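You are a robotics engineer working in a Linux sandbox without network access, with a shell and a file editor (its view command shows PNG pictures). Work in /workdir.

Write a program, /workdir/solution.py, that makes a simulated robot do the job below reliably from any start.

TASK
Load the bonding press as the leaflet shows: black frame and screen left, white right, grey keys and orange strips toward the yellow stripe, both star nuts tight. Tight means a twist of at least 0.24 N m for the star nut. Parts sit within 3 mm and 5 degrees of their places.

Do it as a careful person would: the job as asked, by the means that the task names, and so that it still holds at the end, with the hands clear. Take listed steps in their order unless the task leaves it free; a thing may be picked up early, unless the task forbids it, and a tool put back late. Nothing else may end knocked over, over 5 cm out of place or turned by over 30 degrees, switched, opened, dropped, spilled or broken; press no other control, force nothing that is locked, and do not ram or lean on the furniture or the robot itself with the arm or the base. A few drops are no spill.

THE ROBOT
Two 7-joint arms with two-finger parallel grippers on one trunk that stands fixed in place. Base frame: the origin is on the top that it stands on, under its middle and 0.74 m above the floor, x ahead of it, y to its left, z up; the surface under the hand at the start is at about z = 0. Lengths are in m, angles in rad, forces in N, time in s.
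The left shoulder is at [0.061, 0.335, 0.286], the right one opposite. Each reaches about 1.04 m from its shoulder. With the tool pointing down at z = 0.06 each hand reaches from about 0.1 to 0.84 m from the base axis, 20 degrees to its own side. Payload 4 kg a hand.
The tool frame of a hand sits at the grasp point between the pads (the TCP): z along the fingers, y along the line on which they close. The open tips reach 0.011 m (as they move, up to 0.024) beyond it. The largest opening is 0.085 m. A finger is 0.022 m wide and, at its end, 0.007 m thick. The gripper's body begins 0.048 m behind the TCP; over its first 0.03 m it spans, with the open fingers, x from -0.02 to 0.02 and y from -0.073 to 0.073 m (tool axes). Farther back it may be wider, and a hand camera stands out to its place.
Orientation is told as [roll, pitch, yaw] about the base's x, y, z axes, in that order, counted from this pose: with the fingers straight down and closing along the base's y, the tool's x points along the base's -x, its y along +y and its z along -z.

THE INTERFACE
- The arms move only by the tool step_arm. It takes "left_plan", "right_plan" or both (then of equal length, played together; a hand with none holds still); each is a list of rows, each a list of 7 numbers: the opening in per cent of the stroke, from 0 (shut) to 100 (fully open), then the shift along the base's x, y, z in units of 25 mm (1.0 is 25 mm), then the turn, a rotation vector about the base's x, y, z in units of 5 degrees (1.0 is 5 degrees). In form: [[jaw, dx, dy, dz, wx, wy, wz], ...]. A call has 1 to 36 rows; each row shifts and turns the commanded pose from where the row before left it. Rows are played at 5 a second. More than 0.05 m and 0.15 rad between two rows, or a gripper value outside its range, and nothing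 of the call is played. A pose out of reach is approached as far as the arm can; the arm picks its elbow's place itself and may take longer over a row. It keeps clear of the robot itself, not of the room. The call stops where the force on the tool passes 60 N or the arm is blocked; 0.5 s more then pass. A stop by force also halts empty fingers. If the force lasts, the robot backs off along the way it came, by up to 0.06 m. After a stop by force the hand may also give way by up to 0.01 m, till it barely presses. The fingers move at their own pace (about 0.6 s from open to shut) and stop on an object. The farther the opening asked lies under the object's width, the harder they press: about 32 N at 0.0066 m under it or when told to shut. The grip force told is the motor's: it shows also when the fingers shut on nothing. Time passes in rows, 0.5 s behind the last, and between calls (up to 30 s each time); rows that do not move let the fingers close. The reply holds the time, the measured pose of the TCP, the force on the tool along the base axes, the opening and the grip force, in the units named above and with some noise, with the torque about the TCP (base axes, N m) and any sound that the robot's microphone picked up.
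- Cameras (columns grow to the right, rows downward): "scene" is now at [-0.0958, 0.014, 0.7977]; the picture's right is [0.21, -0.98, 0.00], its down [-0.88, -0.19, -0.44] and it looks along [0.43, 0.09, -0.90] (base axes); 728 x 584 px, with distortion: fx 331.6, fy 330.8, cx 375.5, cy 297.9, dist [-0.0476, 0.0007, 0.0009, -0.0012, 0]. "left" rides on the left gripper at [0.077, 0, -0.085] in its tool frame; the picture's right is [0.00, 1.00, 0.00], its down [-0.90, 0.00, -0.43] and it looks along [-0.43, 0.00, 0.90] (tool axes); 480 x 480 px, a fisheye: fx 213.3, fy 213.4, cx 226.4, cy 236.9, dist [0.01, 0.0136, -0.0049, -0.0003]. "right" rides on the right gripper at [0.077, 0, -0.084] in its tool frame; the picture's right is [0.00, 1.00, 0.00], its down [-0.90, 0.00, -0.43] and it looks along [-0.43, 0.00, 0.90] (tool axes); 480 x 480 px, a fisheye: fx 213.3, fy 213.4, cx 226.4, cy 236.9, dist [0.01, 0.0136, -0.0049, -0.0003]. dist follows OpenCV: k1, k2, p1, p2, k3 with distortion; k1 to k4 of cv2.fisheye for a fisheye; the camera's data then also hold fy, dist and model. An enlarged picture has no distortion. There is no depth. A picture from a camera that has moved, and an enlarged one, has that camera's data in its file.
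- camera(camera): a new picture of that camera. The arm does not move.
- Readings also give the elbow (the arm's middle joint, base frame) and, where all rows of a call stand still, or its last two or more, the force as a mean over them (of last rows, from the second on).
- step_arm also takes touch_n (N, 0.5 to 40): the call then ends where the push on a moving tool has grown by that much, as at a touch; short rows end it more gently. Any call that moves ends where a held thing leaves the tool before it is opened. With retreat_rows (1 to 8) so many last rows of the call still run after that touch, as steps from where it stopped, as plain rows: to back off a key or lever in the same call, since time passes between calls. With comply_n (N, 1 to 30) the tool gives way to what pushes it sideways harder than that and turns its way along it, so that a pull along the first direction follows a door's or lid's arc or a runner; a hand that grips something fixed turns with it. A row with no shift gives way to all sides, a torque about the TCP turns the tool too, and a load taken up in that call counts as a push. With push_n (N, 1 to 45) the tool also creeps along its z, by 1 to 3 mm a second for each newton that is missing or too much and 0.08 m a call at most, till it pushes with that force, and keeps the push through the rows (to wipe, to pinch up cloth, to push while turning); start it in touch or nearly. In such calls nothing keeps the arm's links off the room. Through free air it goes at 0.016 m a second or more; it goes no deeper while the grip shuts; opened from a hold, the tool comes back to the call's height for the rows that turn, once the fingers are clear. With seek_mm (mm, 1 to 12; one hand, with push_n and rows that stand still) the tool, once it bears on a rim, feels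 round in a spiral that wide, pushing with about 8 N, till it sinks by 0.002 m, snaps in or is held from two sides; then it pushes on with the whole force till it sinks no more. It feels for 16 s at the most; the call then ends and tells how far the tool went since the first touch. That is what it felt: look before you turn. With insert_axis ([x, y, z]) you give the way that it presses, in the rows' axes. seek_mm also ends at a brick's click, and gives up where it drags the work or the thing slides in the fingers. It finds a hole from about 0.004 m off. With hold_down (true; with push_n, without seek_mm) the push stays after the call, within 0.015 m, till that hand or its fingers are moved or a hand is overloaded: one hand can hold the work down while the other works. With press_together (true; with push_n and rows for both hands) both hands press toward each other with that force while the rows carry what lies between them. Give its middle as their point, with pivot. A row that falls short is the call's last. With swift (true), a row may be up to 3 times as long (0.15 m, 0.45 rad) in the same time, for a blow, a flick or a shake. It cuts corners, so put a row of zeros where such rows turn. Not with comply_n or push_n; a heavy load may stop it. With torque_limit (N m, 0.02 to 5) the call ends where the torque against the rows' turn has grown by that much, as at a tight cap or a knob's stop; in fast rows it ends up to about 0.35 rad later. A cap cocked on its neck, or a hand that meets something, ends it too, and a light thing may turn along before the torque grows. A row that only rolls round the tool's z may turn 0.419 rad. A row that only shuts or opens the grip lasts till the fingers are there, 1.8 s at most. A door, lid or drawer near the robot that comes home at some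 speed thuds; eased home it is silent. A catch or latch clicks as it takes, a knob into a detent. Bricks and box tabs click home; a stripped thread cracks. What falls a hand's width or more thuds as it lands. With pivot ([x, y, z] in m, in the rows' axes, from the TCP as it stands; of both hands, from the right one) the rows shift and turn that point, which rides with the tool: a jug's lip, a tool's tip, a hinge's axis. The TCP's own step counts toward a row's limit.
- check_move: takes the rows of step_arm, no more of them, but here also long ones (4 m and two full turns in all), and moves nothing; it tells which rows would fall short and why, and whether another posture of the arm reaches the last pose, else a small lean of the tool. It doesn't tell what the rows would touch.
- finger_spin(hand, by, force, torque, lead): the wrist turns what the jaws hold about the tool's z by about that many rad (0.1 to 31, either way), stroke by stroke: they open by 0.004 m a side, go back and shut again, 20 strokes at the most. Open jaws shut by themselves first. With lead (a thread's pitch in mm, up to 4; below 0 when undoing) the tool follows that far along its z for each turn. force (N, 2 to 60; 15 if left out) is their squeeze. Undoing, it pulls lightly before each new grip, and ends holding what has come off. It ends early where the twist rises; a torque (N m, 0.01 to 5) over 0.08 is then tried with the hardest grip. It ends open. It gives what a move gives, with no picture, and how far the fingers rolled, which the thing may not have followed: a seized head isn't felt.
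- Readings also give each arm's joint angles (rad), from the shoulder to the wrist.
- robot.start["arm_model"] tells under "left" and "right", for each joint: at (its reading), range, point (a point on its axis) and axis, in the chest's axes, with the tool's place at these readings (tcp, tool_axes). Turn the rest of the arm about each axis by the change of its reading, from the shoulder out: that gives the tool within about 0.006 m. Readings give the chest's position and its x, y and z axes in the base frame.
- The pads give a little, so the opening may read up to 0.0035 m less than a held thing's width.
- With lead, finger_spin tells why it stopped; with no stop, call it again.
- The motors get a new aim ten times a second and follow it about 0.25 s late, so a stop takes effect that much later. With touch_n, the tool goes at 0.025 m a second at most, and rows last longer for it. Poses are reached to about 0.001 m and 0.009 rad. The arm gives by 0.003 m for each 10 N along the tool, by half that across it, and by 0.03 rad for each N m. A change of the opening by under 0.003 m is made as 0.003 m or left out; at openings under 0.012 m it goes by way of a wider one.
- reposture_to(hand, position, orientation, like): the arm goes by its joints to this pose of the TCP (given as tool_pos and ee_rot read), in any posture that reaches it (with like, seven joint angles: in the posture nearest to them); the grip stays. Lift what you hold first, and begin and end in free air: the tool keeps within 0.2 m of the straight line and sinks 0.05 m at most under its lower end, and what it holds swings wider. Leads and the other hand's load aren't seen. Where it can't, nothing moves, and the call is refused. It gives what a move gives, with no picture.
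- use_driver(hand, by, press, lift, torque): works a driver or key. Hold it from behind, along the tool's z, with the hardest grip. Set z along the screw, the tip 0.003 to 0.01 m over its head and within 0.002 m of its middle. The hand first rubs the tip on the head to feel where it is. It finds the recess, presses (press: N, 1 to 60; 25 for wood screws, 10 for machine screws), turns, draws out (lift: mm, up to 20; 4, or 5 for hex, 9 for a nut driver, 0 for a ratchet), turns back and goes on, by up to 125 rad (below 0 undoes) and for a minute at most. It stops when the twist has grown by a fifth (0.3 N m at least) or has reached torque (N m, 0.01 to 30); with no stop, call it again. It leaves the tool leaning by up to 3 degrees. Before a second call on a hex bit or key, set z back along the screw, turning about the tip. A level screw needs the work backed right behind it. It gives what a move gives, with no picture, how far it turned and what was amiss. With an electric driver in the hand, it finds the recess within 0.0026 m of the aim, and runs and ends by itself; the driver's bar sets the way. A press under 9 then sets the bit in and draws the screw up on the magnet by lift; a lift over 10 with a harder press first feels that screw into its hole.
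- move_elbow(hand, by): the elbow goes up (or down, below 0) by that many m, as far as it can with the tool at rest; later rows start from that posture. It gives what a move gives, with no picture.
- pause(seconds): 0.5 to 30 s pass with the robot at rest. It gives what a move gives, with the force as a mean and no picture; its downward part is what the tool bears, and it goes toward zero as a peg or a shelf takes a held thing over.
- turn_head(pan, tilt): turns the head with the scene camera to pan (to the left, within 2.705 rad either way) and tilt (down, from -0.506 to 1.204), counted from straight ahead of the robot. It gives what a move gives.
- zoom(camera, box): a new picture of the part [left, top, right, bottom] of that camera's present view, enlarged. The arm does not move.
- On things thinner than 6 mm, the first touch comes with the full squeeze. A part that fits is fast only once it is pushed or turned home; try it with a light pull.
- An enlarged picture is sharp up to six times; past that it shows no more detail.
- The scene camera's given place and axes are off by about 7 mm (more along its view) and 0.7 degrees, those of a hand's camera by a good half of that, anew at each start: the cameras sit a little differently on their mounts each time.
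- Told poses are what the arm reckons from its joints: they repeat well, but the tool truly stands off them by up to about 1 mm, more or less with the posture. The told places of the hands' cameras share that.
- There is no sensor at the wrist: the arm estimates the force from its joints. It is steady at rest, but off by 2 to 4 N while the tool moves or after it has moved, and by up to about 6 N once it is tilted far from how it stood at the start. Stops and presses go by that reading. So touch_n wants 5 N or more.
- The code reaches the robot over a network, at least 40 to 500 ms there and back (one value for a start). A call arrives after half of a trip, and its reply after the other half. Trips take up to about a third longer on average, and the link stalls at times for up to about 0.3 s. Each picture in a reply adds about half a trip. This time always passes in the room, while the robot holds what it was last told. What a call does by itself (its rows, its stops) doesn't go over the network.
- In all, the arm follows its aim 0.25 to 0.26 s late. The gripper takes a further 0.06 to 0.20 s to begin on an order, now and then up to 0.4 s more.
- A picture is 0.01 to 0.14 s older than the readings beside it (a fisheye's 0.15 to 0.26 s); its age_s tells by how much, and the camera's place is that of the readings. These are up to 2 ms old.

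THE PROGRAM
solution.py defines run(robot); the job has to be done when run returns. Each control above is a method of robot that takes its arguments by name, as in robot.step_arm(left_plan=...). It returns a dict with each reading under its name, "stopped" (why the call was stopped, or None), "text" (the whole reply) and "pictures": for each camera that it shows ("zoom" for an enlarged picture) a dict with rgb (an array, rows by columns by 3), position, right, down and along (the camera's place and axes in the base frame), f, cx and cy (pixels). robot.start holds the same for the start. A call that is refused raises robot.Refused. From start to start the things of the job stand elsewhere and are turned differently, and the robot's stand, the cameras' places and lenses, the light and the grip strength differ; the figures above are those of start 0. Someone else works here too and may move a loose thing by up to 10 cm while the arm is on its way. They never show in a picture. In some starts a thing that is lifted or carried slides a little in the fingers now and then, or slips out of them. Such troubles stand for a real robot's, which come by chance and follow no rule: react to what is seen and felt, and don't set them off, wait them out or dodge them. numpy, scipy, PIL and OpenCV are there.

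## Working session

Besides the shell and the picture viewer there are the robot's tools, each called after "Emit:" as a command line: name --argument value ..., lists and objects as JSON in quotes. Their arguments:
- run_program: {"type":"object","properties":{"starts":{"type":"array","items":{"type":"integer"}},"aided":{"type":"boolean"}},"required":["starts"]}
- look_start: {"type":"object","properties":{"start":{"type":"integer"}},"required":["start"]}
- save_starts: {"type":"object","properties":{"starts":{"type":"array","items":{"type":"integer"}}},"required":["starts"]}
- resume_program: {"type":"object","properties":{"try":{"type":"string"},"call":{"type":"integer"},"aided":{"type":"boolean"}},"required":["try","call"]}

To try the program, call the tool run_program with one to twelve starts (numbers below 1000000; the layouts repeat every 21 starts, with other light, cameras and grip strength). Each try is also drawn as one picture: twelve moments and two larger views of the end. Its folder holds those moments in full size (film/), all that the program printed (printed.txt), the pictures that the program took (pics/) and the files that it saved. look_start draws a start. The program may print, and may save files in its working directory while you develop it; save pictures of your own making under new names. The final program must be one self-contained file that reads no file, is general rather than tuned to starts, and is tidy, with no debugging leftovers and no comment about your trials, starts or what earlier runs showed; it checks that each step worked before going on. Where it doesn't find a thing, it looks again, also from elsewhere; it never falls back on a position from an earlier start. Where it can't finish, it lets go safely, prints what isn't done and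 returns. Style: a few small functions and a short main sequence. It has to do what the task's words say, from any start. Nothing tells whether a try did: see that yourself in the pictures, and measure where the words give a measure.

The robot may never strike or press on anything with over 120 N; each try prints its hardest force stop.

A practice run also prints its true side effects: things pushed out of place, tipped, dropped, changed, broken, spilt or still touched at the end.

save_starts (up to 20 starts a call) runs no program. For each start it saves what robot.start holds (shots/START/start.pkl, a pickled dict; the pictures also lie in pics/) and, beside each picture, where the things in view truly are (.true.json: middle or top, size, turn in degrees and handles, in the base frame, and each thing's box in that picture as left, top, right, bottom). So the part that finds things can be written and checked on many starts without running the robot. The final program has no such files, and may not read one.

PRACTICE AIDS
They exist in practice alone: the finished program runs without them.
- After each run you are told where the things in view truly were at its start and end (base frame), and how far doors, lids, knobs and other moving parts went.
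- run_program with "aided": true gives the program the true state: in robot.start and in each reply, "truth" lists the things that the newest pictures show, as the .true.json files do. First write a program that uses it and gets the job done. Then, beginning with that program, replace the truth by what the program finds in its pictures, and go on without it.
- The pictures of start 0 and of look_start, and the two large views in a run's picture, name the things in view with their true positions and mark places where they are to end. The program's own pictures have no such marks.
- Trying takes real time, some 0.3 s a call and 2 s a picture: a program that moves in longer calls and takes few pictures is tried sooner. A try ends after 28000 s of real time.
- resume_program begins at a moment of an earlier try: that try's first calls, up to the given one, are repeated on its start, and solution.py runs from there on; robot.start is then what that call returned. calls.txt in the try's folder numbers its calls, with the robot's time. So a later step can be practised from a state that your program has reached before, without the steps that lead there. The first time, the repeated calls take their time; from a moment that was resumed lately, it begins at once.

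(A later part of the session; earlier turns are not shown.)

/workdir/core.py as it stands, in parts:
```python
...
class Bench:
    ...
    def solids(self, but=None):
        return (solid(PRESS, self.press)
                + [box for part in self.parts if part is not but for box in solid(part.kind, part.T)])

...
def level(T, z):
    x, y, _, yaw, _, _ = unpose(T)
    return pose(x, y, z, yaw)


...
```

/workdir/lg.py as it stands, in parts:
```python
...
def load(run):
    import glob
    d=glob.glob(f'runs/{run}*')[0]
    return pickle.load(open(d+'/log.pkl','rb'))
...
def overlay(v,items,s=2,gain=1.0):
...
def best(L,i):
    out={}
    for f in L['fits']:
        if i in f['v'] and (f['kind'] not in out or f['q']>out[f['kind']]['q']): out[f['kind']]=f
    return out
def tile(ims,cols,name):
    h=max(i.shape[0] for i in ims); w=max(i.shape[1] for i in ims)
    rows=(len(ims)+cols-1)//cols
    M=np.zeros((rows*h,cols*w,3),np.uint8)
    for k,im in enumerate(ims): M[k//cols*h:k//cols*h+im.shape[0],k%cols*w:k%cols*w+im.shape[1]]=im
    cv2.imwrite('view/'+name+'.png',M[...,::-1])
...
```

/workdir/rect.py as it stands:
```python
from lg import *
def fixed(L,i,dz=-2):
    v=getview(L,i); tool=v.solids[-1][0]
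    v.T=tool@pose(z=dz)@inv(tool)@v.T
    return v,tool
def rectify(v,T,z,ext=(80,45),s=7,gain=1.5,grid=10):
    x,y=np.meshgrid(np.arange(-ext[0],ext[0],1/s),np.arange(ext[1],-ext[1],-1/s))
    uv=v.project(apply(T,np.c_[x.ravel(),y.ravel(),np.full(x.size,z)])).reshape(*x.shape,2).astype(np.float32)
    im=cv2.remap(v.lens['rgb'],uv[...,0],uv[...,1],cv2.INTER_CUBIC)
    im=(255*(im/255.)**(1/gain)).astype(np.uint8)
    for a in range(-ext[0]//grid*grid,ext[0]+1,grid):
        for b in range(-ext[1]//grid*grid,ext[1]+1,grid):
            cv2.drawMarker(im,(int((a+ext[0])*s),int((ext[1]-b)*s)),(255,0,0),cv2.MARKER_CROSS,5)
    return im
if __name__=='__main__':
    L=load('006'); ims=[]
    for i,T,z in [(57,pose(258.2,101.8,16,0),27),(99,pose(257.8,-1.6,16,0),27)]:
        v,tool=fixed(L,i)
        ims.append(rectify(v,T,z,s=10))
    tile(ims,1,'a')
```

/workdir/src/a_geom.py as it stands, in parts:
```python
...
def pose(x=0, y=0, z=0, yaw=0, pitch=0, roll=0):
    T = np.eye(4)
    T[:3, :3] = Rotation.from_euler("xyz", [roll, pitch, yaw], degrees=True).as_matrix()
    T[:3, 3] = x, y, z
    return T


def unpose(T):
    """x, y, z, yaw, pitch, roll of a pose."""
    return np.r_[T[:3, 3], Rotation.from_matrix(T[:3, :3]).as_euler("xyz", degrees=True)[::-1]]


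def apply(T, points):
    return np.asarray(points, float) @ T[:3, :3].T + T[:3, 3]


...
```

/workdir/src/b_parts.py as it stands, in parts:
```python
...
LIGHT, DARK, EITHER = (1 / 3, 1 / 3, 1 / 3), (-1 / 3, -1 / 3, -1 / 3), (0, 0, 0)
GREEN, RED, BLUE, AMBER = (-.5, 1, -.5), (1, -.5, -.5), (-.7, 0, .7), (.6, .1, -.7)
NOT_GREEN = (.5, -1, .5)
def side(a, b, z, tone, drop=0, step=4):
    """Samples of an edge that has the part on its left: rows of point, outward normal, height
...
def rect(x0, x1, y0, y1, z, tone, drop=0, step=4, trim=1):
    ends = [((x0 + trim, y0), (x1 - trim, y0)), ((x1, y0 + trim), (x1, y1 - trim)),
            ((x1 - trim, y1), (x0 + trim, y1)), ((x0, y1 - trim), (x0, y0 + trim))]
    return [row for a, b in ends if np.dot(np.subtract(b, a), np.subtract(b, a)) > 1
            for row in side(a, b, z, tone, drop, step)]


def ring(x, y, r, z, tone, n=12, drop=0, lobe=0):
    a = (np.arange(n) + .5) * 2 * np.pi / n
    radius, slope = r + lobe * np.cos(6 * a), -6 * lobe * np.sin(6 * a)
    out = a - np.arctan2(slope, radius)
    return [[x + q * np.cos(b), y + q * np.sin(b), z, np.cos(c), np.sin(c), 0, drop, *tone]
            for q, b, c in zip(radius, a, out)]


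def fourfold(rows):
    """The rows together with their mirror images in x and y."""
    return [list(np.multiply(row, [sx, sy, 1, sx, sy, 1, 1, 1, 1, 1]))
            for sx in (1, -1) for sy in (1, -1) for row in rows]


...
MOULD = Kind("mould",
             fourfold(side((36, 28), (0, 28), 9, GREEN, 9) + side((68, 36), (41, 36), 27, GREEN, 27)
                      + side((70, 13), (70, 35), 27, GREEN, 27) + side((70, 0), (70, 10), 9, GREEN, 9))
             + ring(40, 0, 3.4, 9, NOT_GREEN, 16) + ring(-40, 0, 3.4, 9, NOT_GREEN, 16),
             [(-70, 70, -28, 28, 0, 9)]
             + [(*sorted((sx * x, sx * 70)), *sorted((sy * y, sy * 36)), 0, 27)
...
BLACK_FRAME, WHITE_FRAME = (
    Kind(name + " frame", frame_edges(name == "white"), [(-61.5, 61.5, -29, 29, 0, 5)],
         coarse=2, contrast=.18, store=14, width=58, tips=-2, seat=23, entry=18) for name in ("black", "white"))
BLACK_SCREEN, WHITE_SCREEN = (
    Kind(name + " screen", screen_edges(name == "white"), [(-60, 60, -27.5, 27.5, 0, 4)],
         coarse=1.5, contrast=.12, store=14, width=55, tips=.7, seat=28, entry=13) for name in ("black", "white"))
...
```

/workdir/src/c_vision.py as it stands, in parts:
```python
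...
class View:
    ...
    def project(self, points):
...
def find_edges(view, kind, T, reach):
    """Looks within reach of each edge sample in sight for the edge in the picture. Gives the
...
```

View /workdir/view/a.png

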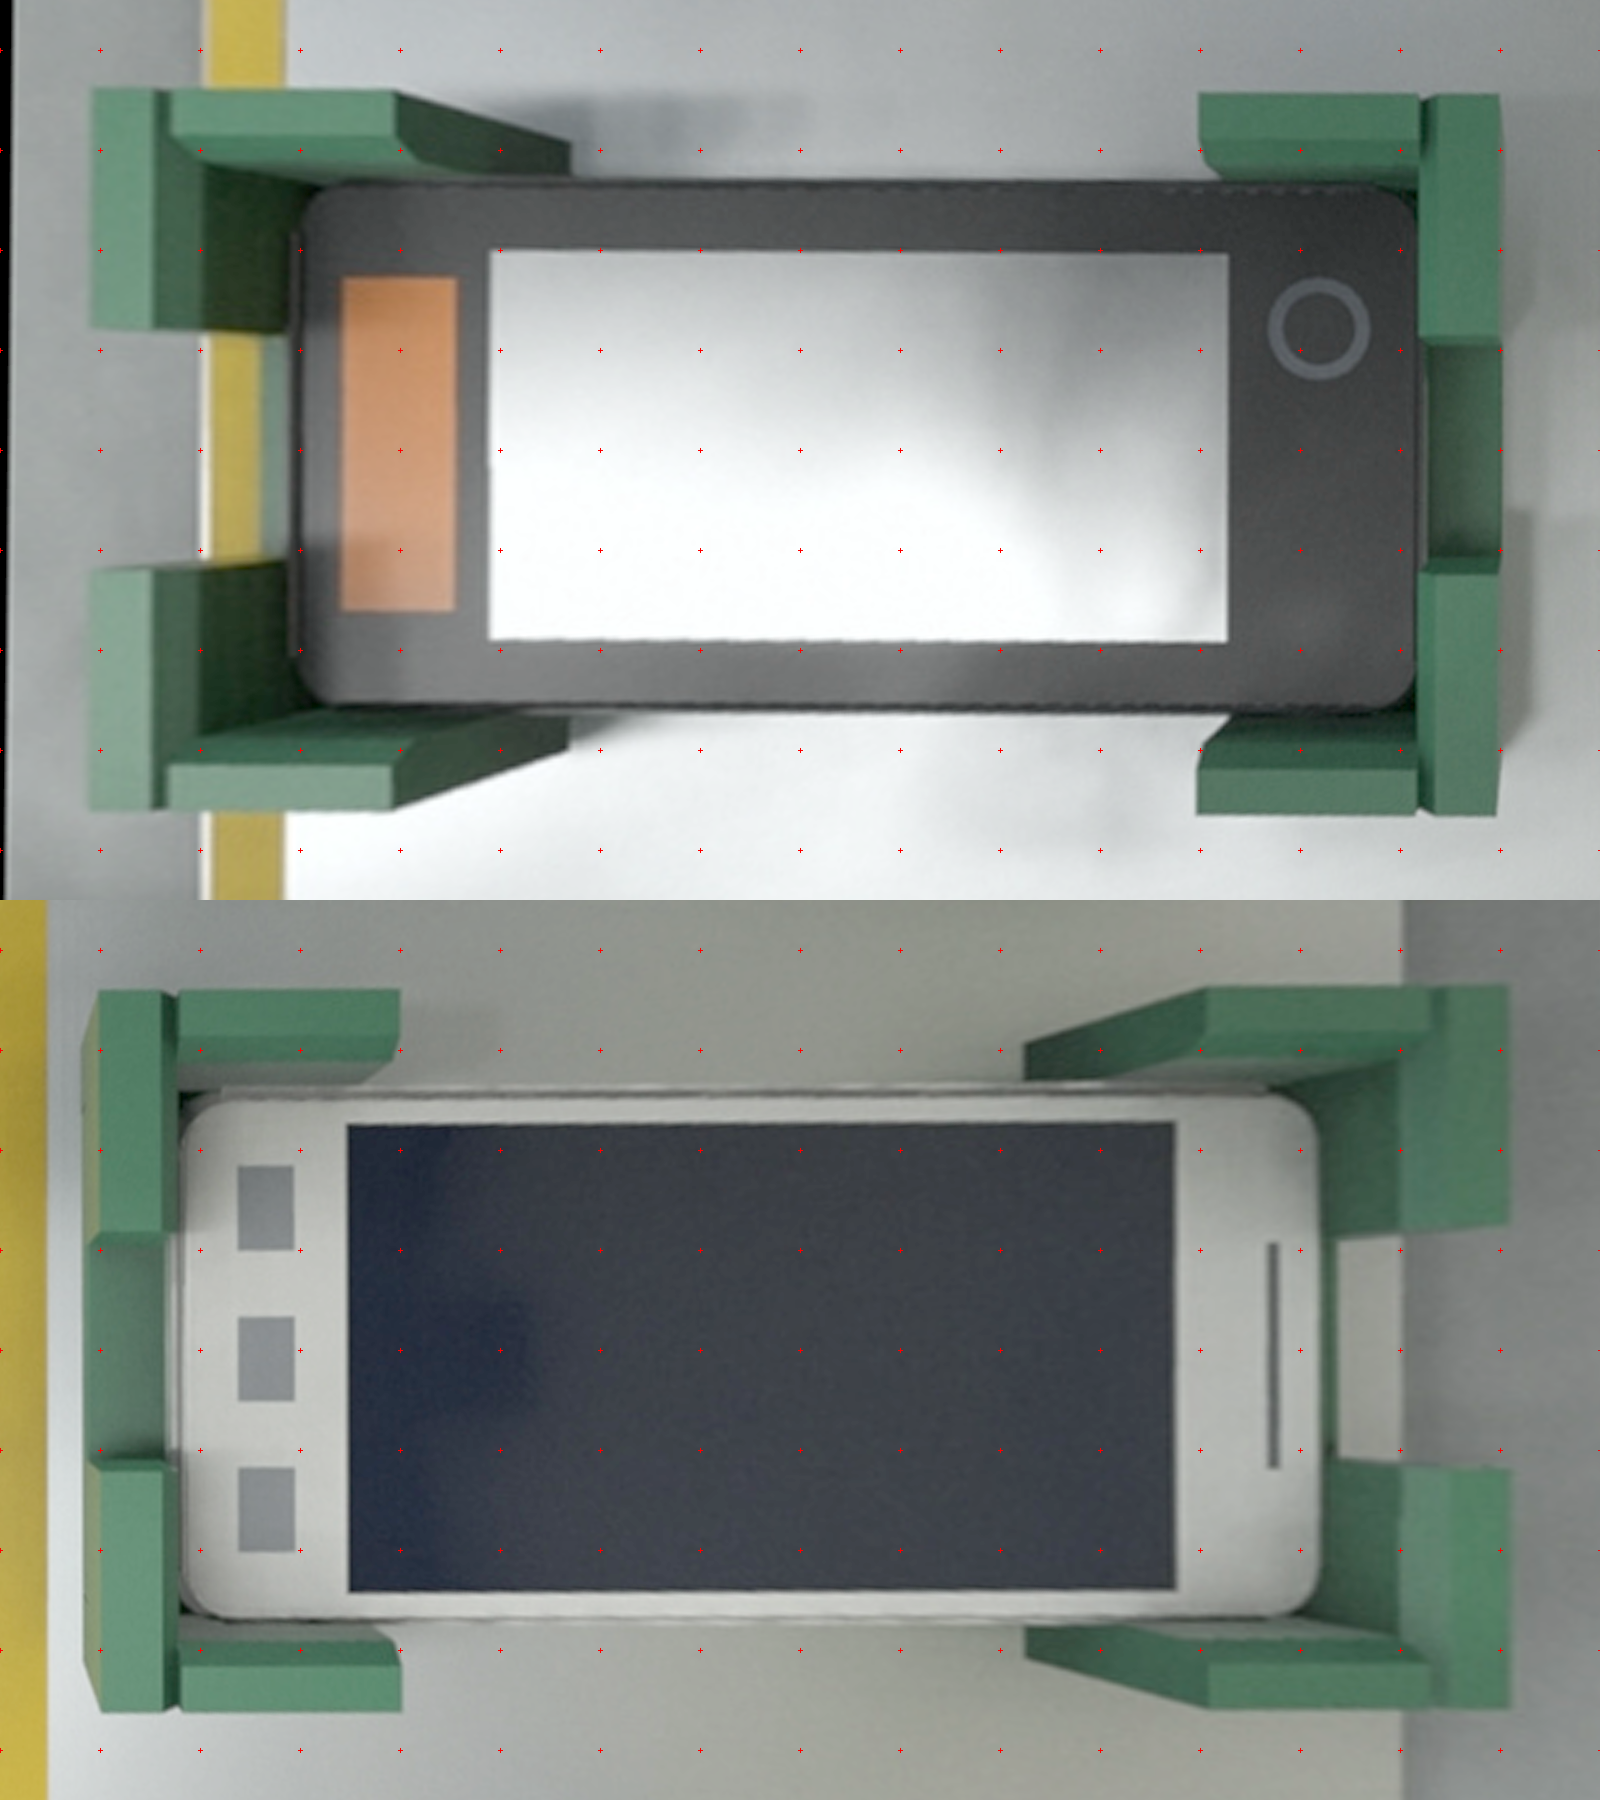

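```bash
cd /workdir && cat > ba.py <<'E'
from rect import *
from dataclasses import replace
def adjust(kind, make, p0, obs, prior=1.5, pose_prior=(2,2,.5,1,.3,.3), verbose=True):
    """obs: list of (view, T). make(**p) -> edge rows (fixed count)."""
    names=list(p0); p=np.array([p0[n] for n in names],float); pinit=p.copy()
    X=np.zeros((len(obs),6)); n=len(p)
    for it,reach in enumerate((2.5,2,1.5,1.2,1,.8,.6,.6)):
        E=np.array(make(**dict(zip(names,p))),float)
        dE=[np.array(make(**dict(zip(names,p+.001*d))),float) for d in np.eye(n)]
        k=replace(kind,edges=E)
        H=np.diag(np.r_[np.full(n,prior**-2.),np.tile(np.array(pose_prior)**-2.,len(obs))]); g=-H@np.r_[p-pinit,X.ravel()]
        stats=[]
        for j,(v,T0) in enumerate(obs):
            T=T0@pose(*X[j])
            facing=np.sum((apply(inv(T),v.T[:3,3])-E[:,:3])*E[:,3:6],1,keepdims=True)>0
            P=lambda E:E[:,:3]-facing*E[:,6:7]*[0,0,1]
            pts,ac,off,sc,st=find_edges(v,k,T,reach)
            idx=[np.abs(P(E)-q).sum(1).argmin() for q in pts]
            uv=v.project(apply(T,pts))
            J=np.zeros((len(pts),len(g)))
            for a,D in enumerate(dE):
                if D.shape==E.shape: J[:,a]=np.sum((v.project(apply(T,P(D)[idx]))-uv)*ac,1)*1000
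            for a,d in enumerate(np.eye(6)):
                J[:,n+6*j+a]=np.sum((v.project(apply(T0@pose(*(X[j]+.01*d)),pts))-uv)*ac,1)*100
            w=st**2/(st**2+kind.contrast**2)/(1+(off/np.maximum(.5*reach*sc,.5))**2)**2
            H+=(J.T*w)@J; g+=(J.T*w)@off
            stats.append((np.mean(abs(off)<np.maximum(.8,.3*sc)),np.sqrt(np.sum(w*off**2)/w.sum())))
        d=np.linalg.solve(H,g); p+=d[:n]; X+=d[n:].reshape(-1,6)
    sd=np.sqrt(np.diag(np.linalg.inv(H)))[:n]*.5
    print(kind.name,' '.join(f'{a}={b:.2f}±{c:.2f}' for a,b,c in zip(names,p,sd)))
    if verbose:
        for (v,T0),x,s in zip(obs,X,stats): print('   ',getattr(v,'i',''),unpose(T0@pose(*x)),np.array(s))
    return k,[T0@pose(*x) for (v,T0),x in zip(obs,X)]
def get(L,i,name,z=None,dz=-2,extra=()):
    v,tool=fixed(L,i,dz); v.i=i
    T=tool@pose(z=dz)@inv(tool)@best(L,i)[name]['T']
    v.solids=list(v.solids[-13:])+list(extra)
    return v,(T if z is None else level(T,z))
E
cat > ba1.py <<'E'
from ba import *
L=load('006')
def mould(fw,fz,L2,W2,top,hx,hr,sx,ny):
    return (fourfold(side((36, fw), (0, fw), fz, GREEN, fz,step=3.1) + side((68, W2), (41, W2), top, GREEN, top,step=3.1)
       + side((L2, 13), (L2, 35), top, GREEN, top,step=3.1) + side((L2, 0), (L2, 10), fz, GREEN, fz,step=3.1)+side((sx,35.5),(sx,32),top,GREEN,top,step=1.7)+side((65,ny),(69.5,ny),top,EITHER,0,step=2.1))
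       + ring(hx, 0, hr, fz, NOT_GREEN, 16) + ring(-hx, 0, hr, fz, NOT_GREEN, 16))
M=replace(MOULD,edges=MOULD.edges,boxes=[(-70,70,-28,28,0,8)]+[(*sorted((sx * x, sx * 70)), *sorted((sy * y, sy * 36)), 0, 27) for sx in (1, -1) for sy in (1, -1) for x, y in ((40, 31), (63.5, 12))])
obs=[get(L,i,'mould',z) for i,z in [(35,0),(36,0),(41,16),(43,0),(44,0),(49,16)]]
k,Ts=adjust(M,mould,dict(fw=28,fz=8,L2=70,W2=36,top=27,hx=40,hr=3.4,sx=40,ny=12),obs)
tile([overlay(v,[(k,T)],1.3,1.3) for (v,_),T in zip(obs,Ts)],3,'a')
for white in (0,1):
    def frame(a0,a1,ay,bx0,bx1,by,cx,cy,cr,z,L2,W2,lip):
        return (rect(a0,a1,-ay,ay,z,AMBER,step=2.6)+rect(bx0,bx1,-by,by,z,DARK if white else LIGHT,step=4.1)+ring(cx,cy,cr,z,DARK if white else LIGHT)
          +(rect(-L2,L2,-W2,W2,lip,LIGHT,lip,step=10.3,trim=8) if white else []))
    kind=[BLACK_FRAME,WHITE_FRAME][white]
    obs=[get(L,i,kind.name,z) for i,z in ([(51,14),(52,14),(57,24),(55,None)],[(59,14),(60,14),(65,24),(63,None)])[white]]
    k,Ts=adjust(kind,frame,dict(a0=-56.2,a1=-44.2,ay=18,bx0=-40,bx1=40,by=21,cx=50,cy=13.5,cr=5.4,z=5,L2=61.5,W2=29,lip=6.4),obs)
    def screen(k0,k1,ky,kw,s0,s1,sy,d0,d1,dy,z,L2,W2):
        marks = DARK if white else LIGHT
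        return ([row for y in (-ky, 0, ky) for row in rect(k0,k1, y - kw, y + kw, z, marks, step=2.1)]
            + side((s1, -sy), (s1, sy), z, marks, step=3.1) + side((s0, sy), (s0, -sy), z, marks, step=3.1)
            + rect(d0, d1, -dy, dy, z, DARK if white else EITHER, step=6.1)
            + rect(-L2, L2, -W2, W2, z, LIGHT if white else EITHER, z, step=8.1, trim=6))
    kind=[BLACK_SCREEN,WHITE_SCREEN][white]
    obs=[get(L,i,kind.name,z) for i,z in ([(67,14),(68,14),(70,14),(73,14),(74,14),(77,None)],[(81,14),(82,14),(87,14),(88,14),(89,14),(90,14),(99,29),(97,None)])[white]]
    k,Ts=adjust(kind,screen,dict(k0=-54.5,k1=-48.5,ky=16,kw=4.5,s0=54.8,s1=56,sy=11,d0=-43,d1=45,dy=25,z=4,L2=60,W2=27.5),obs)
E
python3 ba1.py
```

```text
mould fw=28.10±0.05 fz=8.21±0.20 L2=70.12±0.15 W2=36.13±0.07 top=27.64±0.21 hx=40.14±0.07 hr=3.18±0.02 sx=40.35±0.09 ny=12.01±0.04
    35 [211.91 513.45   0.43 168.22   0.08   0.05] [0.94 0.3 ]
    36 [211.85 513.48   0.6  168.37   0.12  -0.05] [0.94 0.26]
    41 [257.4  101.11  15.97 179.81  -0.04   0.06] [0.85 0.3 ]
    43 [ 250.95 -404.66   -0.05  175.9    -0.02   -0.01] [0.94 0.26]
    44 [ 250.94 -404.55    0.06  175.91   -0.15    0.04] [0.9  0.26]
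    49 [ 257.25   -2.42   15.3  -179.81   -0.05    0.01] [0.79 0.32]
black frame a0=-56.85±0.35 a1=-44.51±0.33 ay=18.28±0.07 bx0=-40.78±0.32 bx1=40.20±0.29 by=21.26±0.06 cx=50.14±0.30 cy=13.12±0.06 cr=5.54±0.03 z=4.88±0.39 L2=61.50±0.75 W2=29.00±0.75 lip=6.40±0.75
    51 [229.87 255.81  14.14   2.87   0.03   0.03] [1.   0.24]
    52 [230.13 255.7   14.62   2.93   0.17   0.03] [1.   0.19]
    57 [257.81 102.    24.05  -0.26  -0.05  -0.01] [1.   0.17]
    55 [257.68 101.42  47.56  -0.32  -0.05   0.04] [1.   0.21]
black screen k0=-55.28±0.09 k1=-48.98±0.08 ky=16.19±0.04 kw=4.64±0.02 s0=54.90±0.13 s1=56.54±0.14 sy=11.00±0.75 d0=-43.55±0.08 d1=45.50±0.12 dy=25.32±0.05 z=3.35±0.22 L2=60.15±0.13 W2=27.59±0.05
    67 [ 370.03  357.56   13.87 -177.25   -0.01   -0.02] [0.94 0.28]
    68 [ 369.68  357.1    14.14 -177.22    0.1     0.03] [0.94 0.26]
    70 [ 369.79  356.71   14.36 -177.32   -0.01   -0.01] [0.97 0.32]
    73 [ 370.7   356.69   13.99 -177.29    0.      0.06] [0.94 0.22]
    74 [ 370.2   356.58   14.3  -177.31   -0.02    0.02] [0.85 0.43]
    77 [259.33 101.98  48.81   0.11   0.42  -0.16] [0.61 0.48]
white frame a0=-56.50±0.16 a1=-44.36±0.16 ay=18.20±0.05 bx0=-40.37±0.16 bx1=40.59±0.22 by=21.28±0.05 cx=50.67±0.23 cy=13.12±0.07 cr=5.50±0.04 z=5.08±0.23 L2=61.93±0.20 W2=29.38±0.07 lip=6.50±0.27
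    59 [ 224.46  349.78   14.23 -177.19   -0.1    -0.07] [0.83 0.19]
    60 [ 224.44  349.85   14.7  -177.2    -0.01   -0.01] [0.83 0.14]
    65 [259.02  -1.57  24.04   0.09   0.05  -0.04] [0.95 0.19]
    63 [258.68  -0.73  46.77   0.01   0.17  -0.39] [0.91 0.22]
white screen k0=-54.72±0.09 k1=-48.63±0.08 ky=16.06±0.03 kw=4.53±0.02 s0=54.64±0.10 s1=55.96±0.10 sy=11.00±0.75 d0=-43.08±0.07 d1=45.12±0.08 dy=25.02±0.04 z=4.09±0.22 L2=60.06±0.12 W2=27.56±0.04
    81 [375.3  263.61  14.2    2.71  -0.06   0.01] [1.   0.22]
    82 [375.17 263.31  14.29   2.72   0.06  -0.05] [0.98 0.24]
    87 [375.82 261.7   13.77   2.44   0.    -0.02] [1.   0.26]
    88 [375.95 261.99  13.98   2.44   0.08  -0.07] [0.98 0.2 ]
    89 [375.89 260.89  13.92   2.68  -0.01   0.05] [0.99 0.24]
    90 [375.94 261.07  14.17   2.71  -0.06   0.02] [1.   0.22]
    99 [258.01  -2.22  28.96   0.2   -0.22   0.01] [0.99 0.24]
    97 [257.44  -1.52  47.82  -0.12   0.28  -0.1 ] [0.98 0.22]
```

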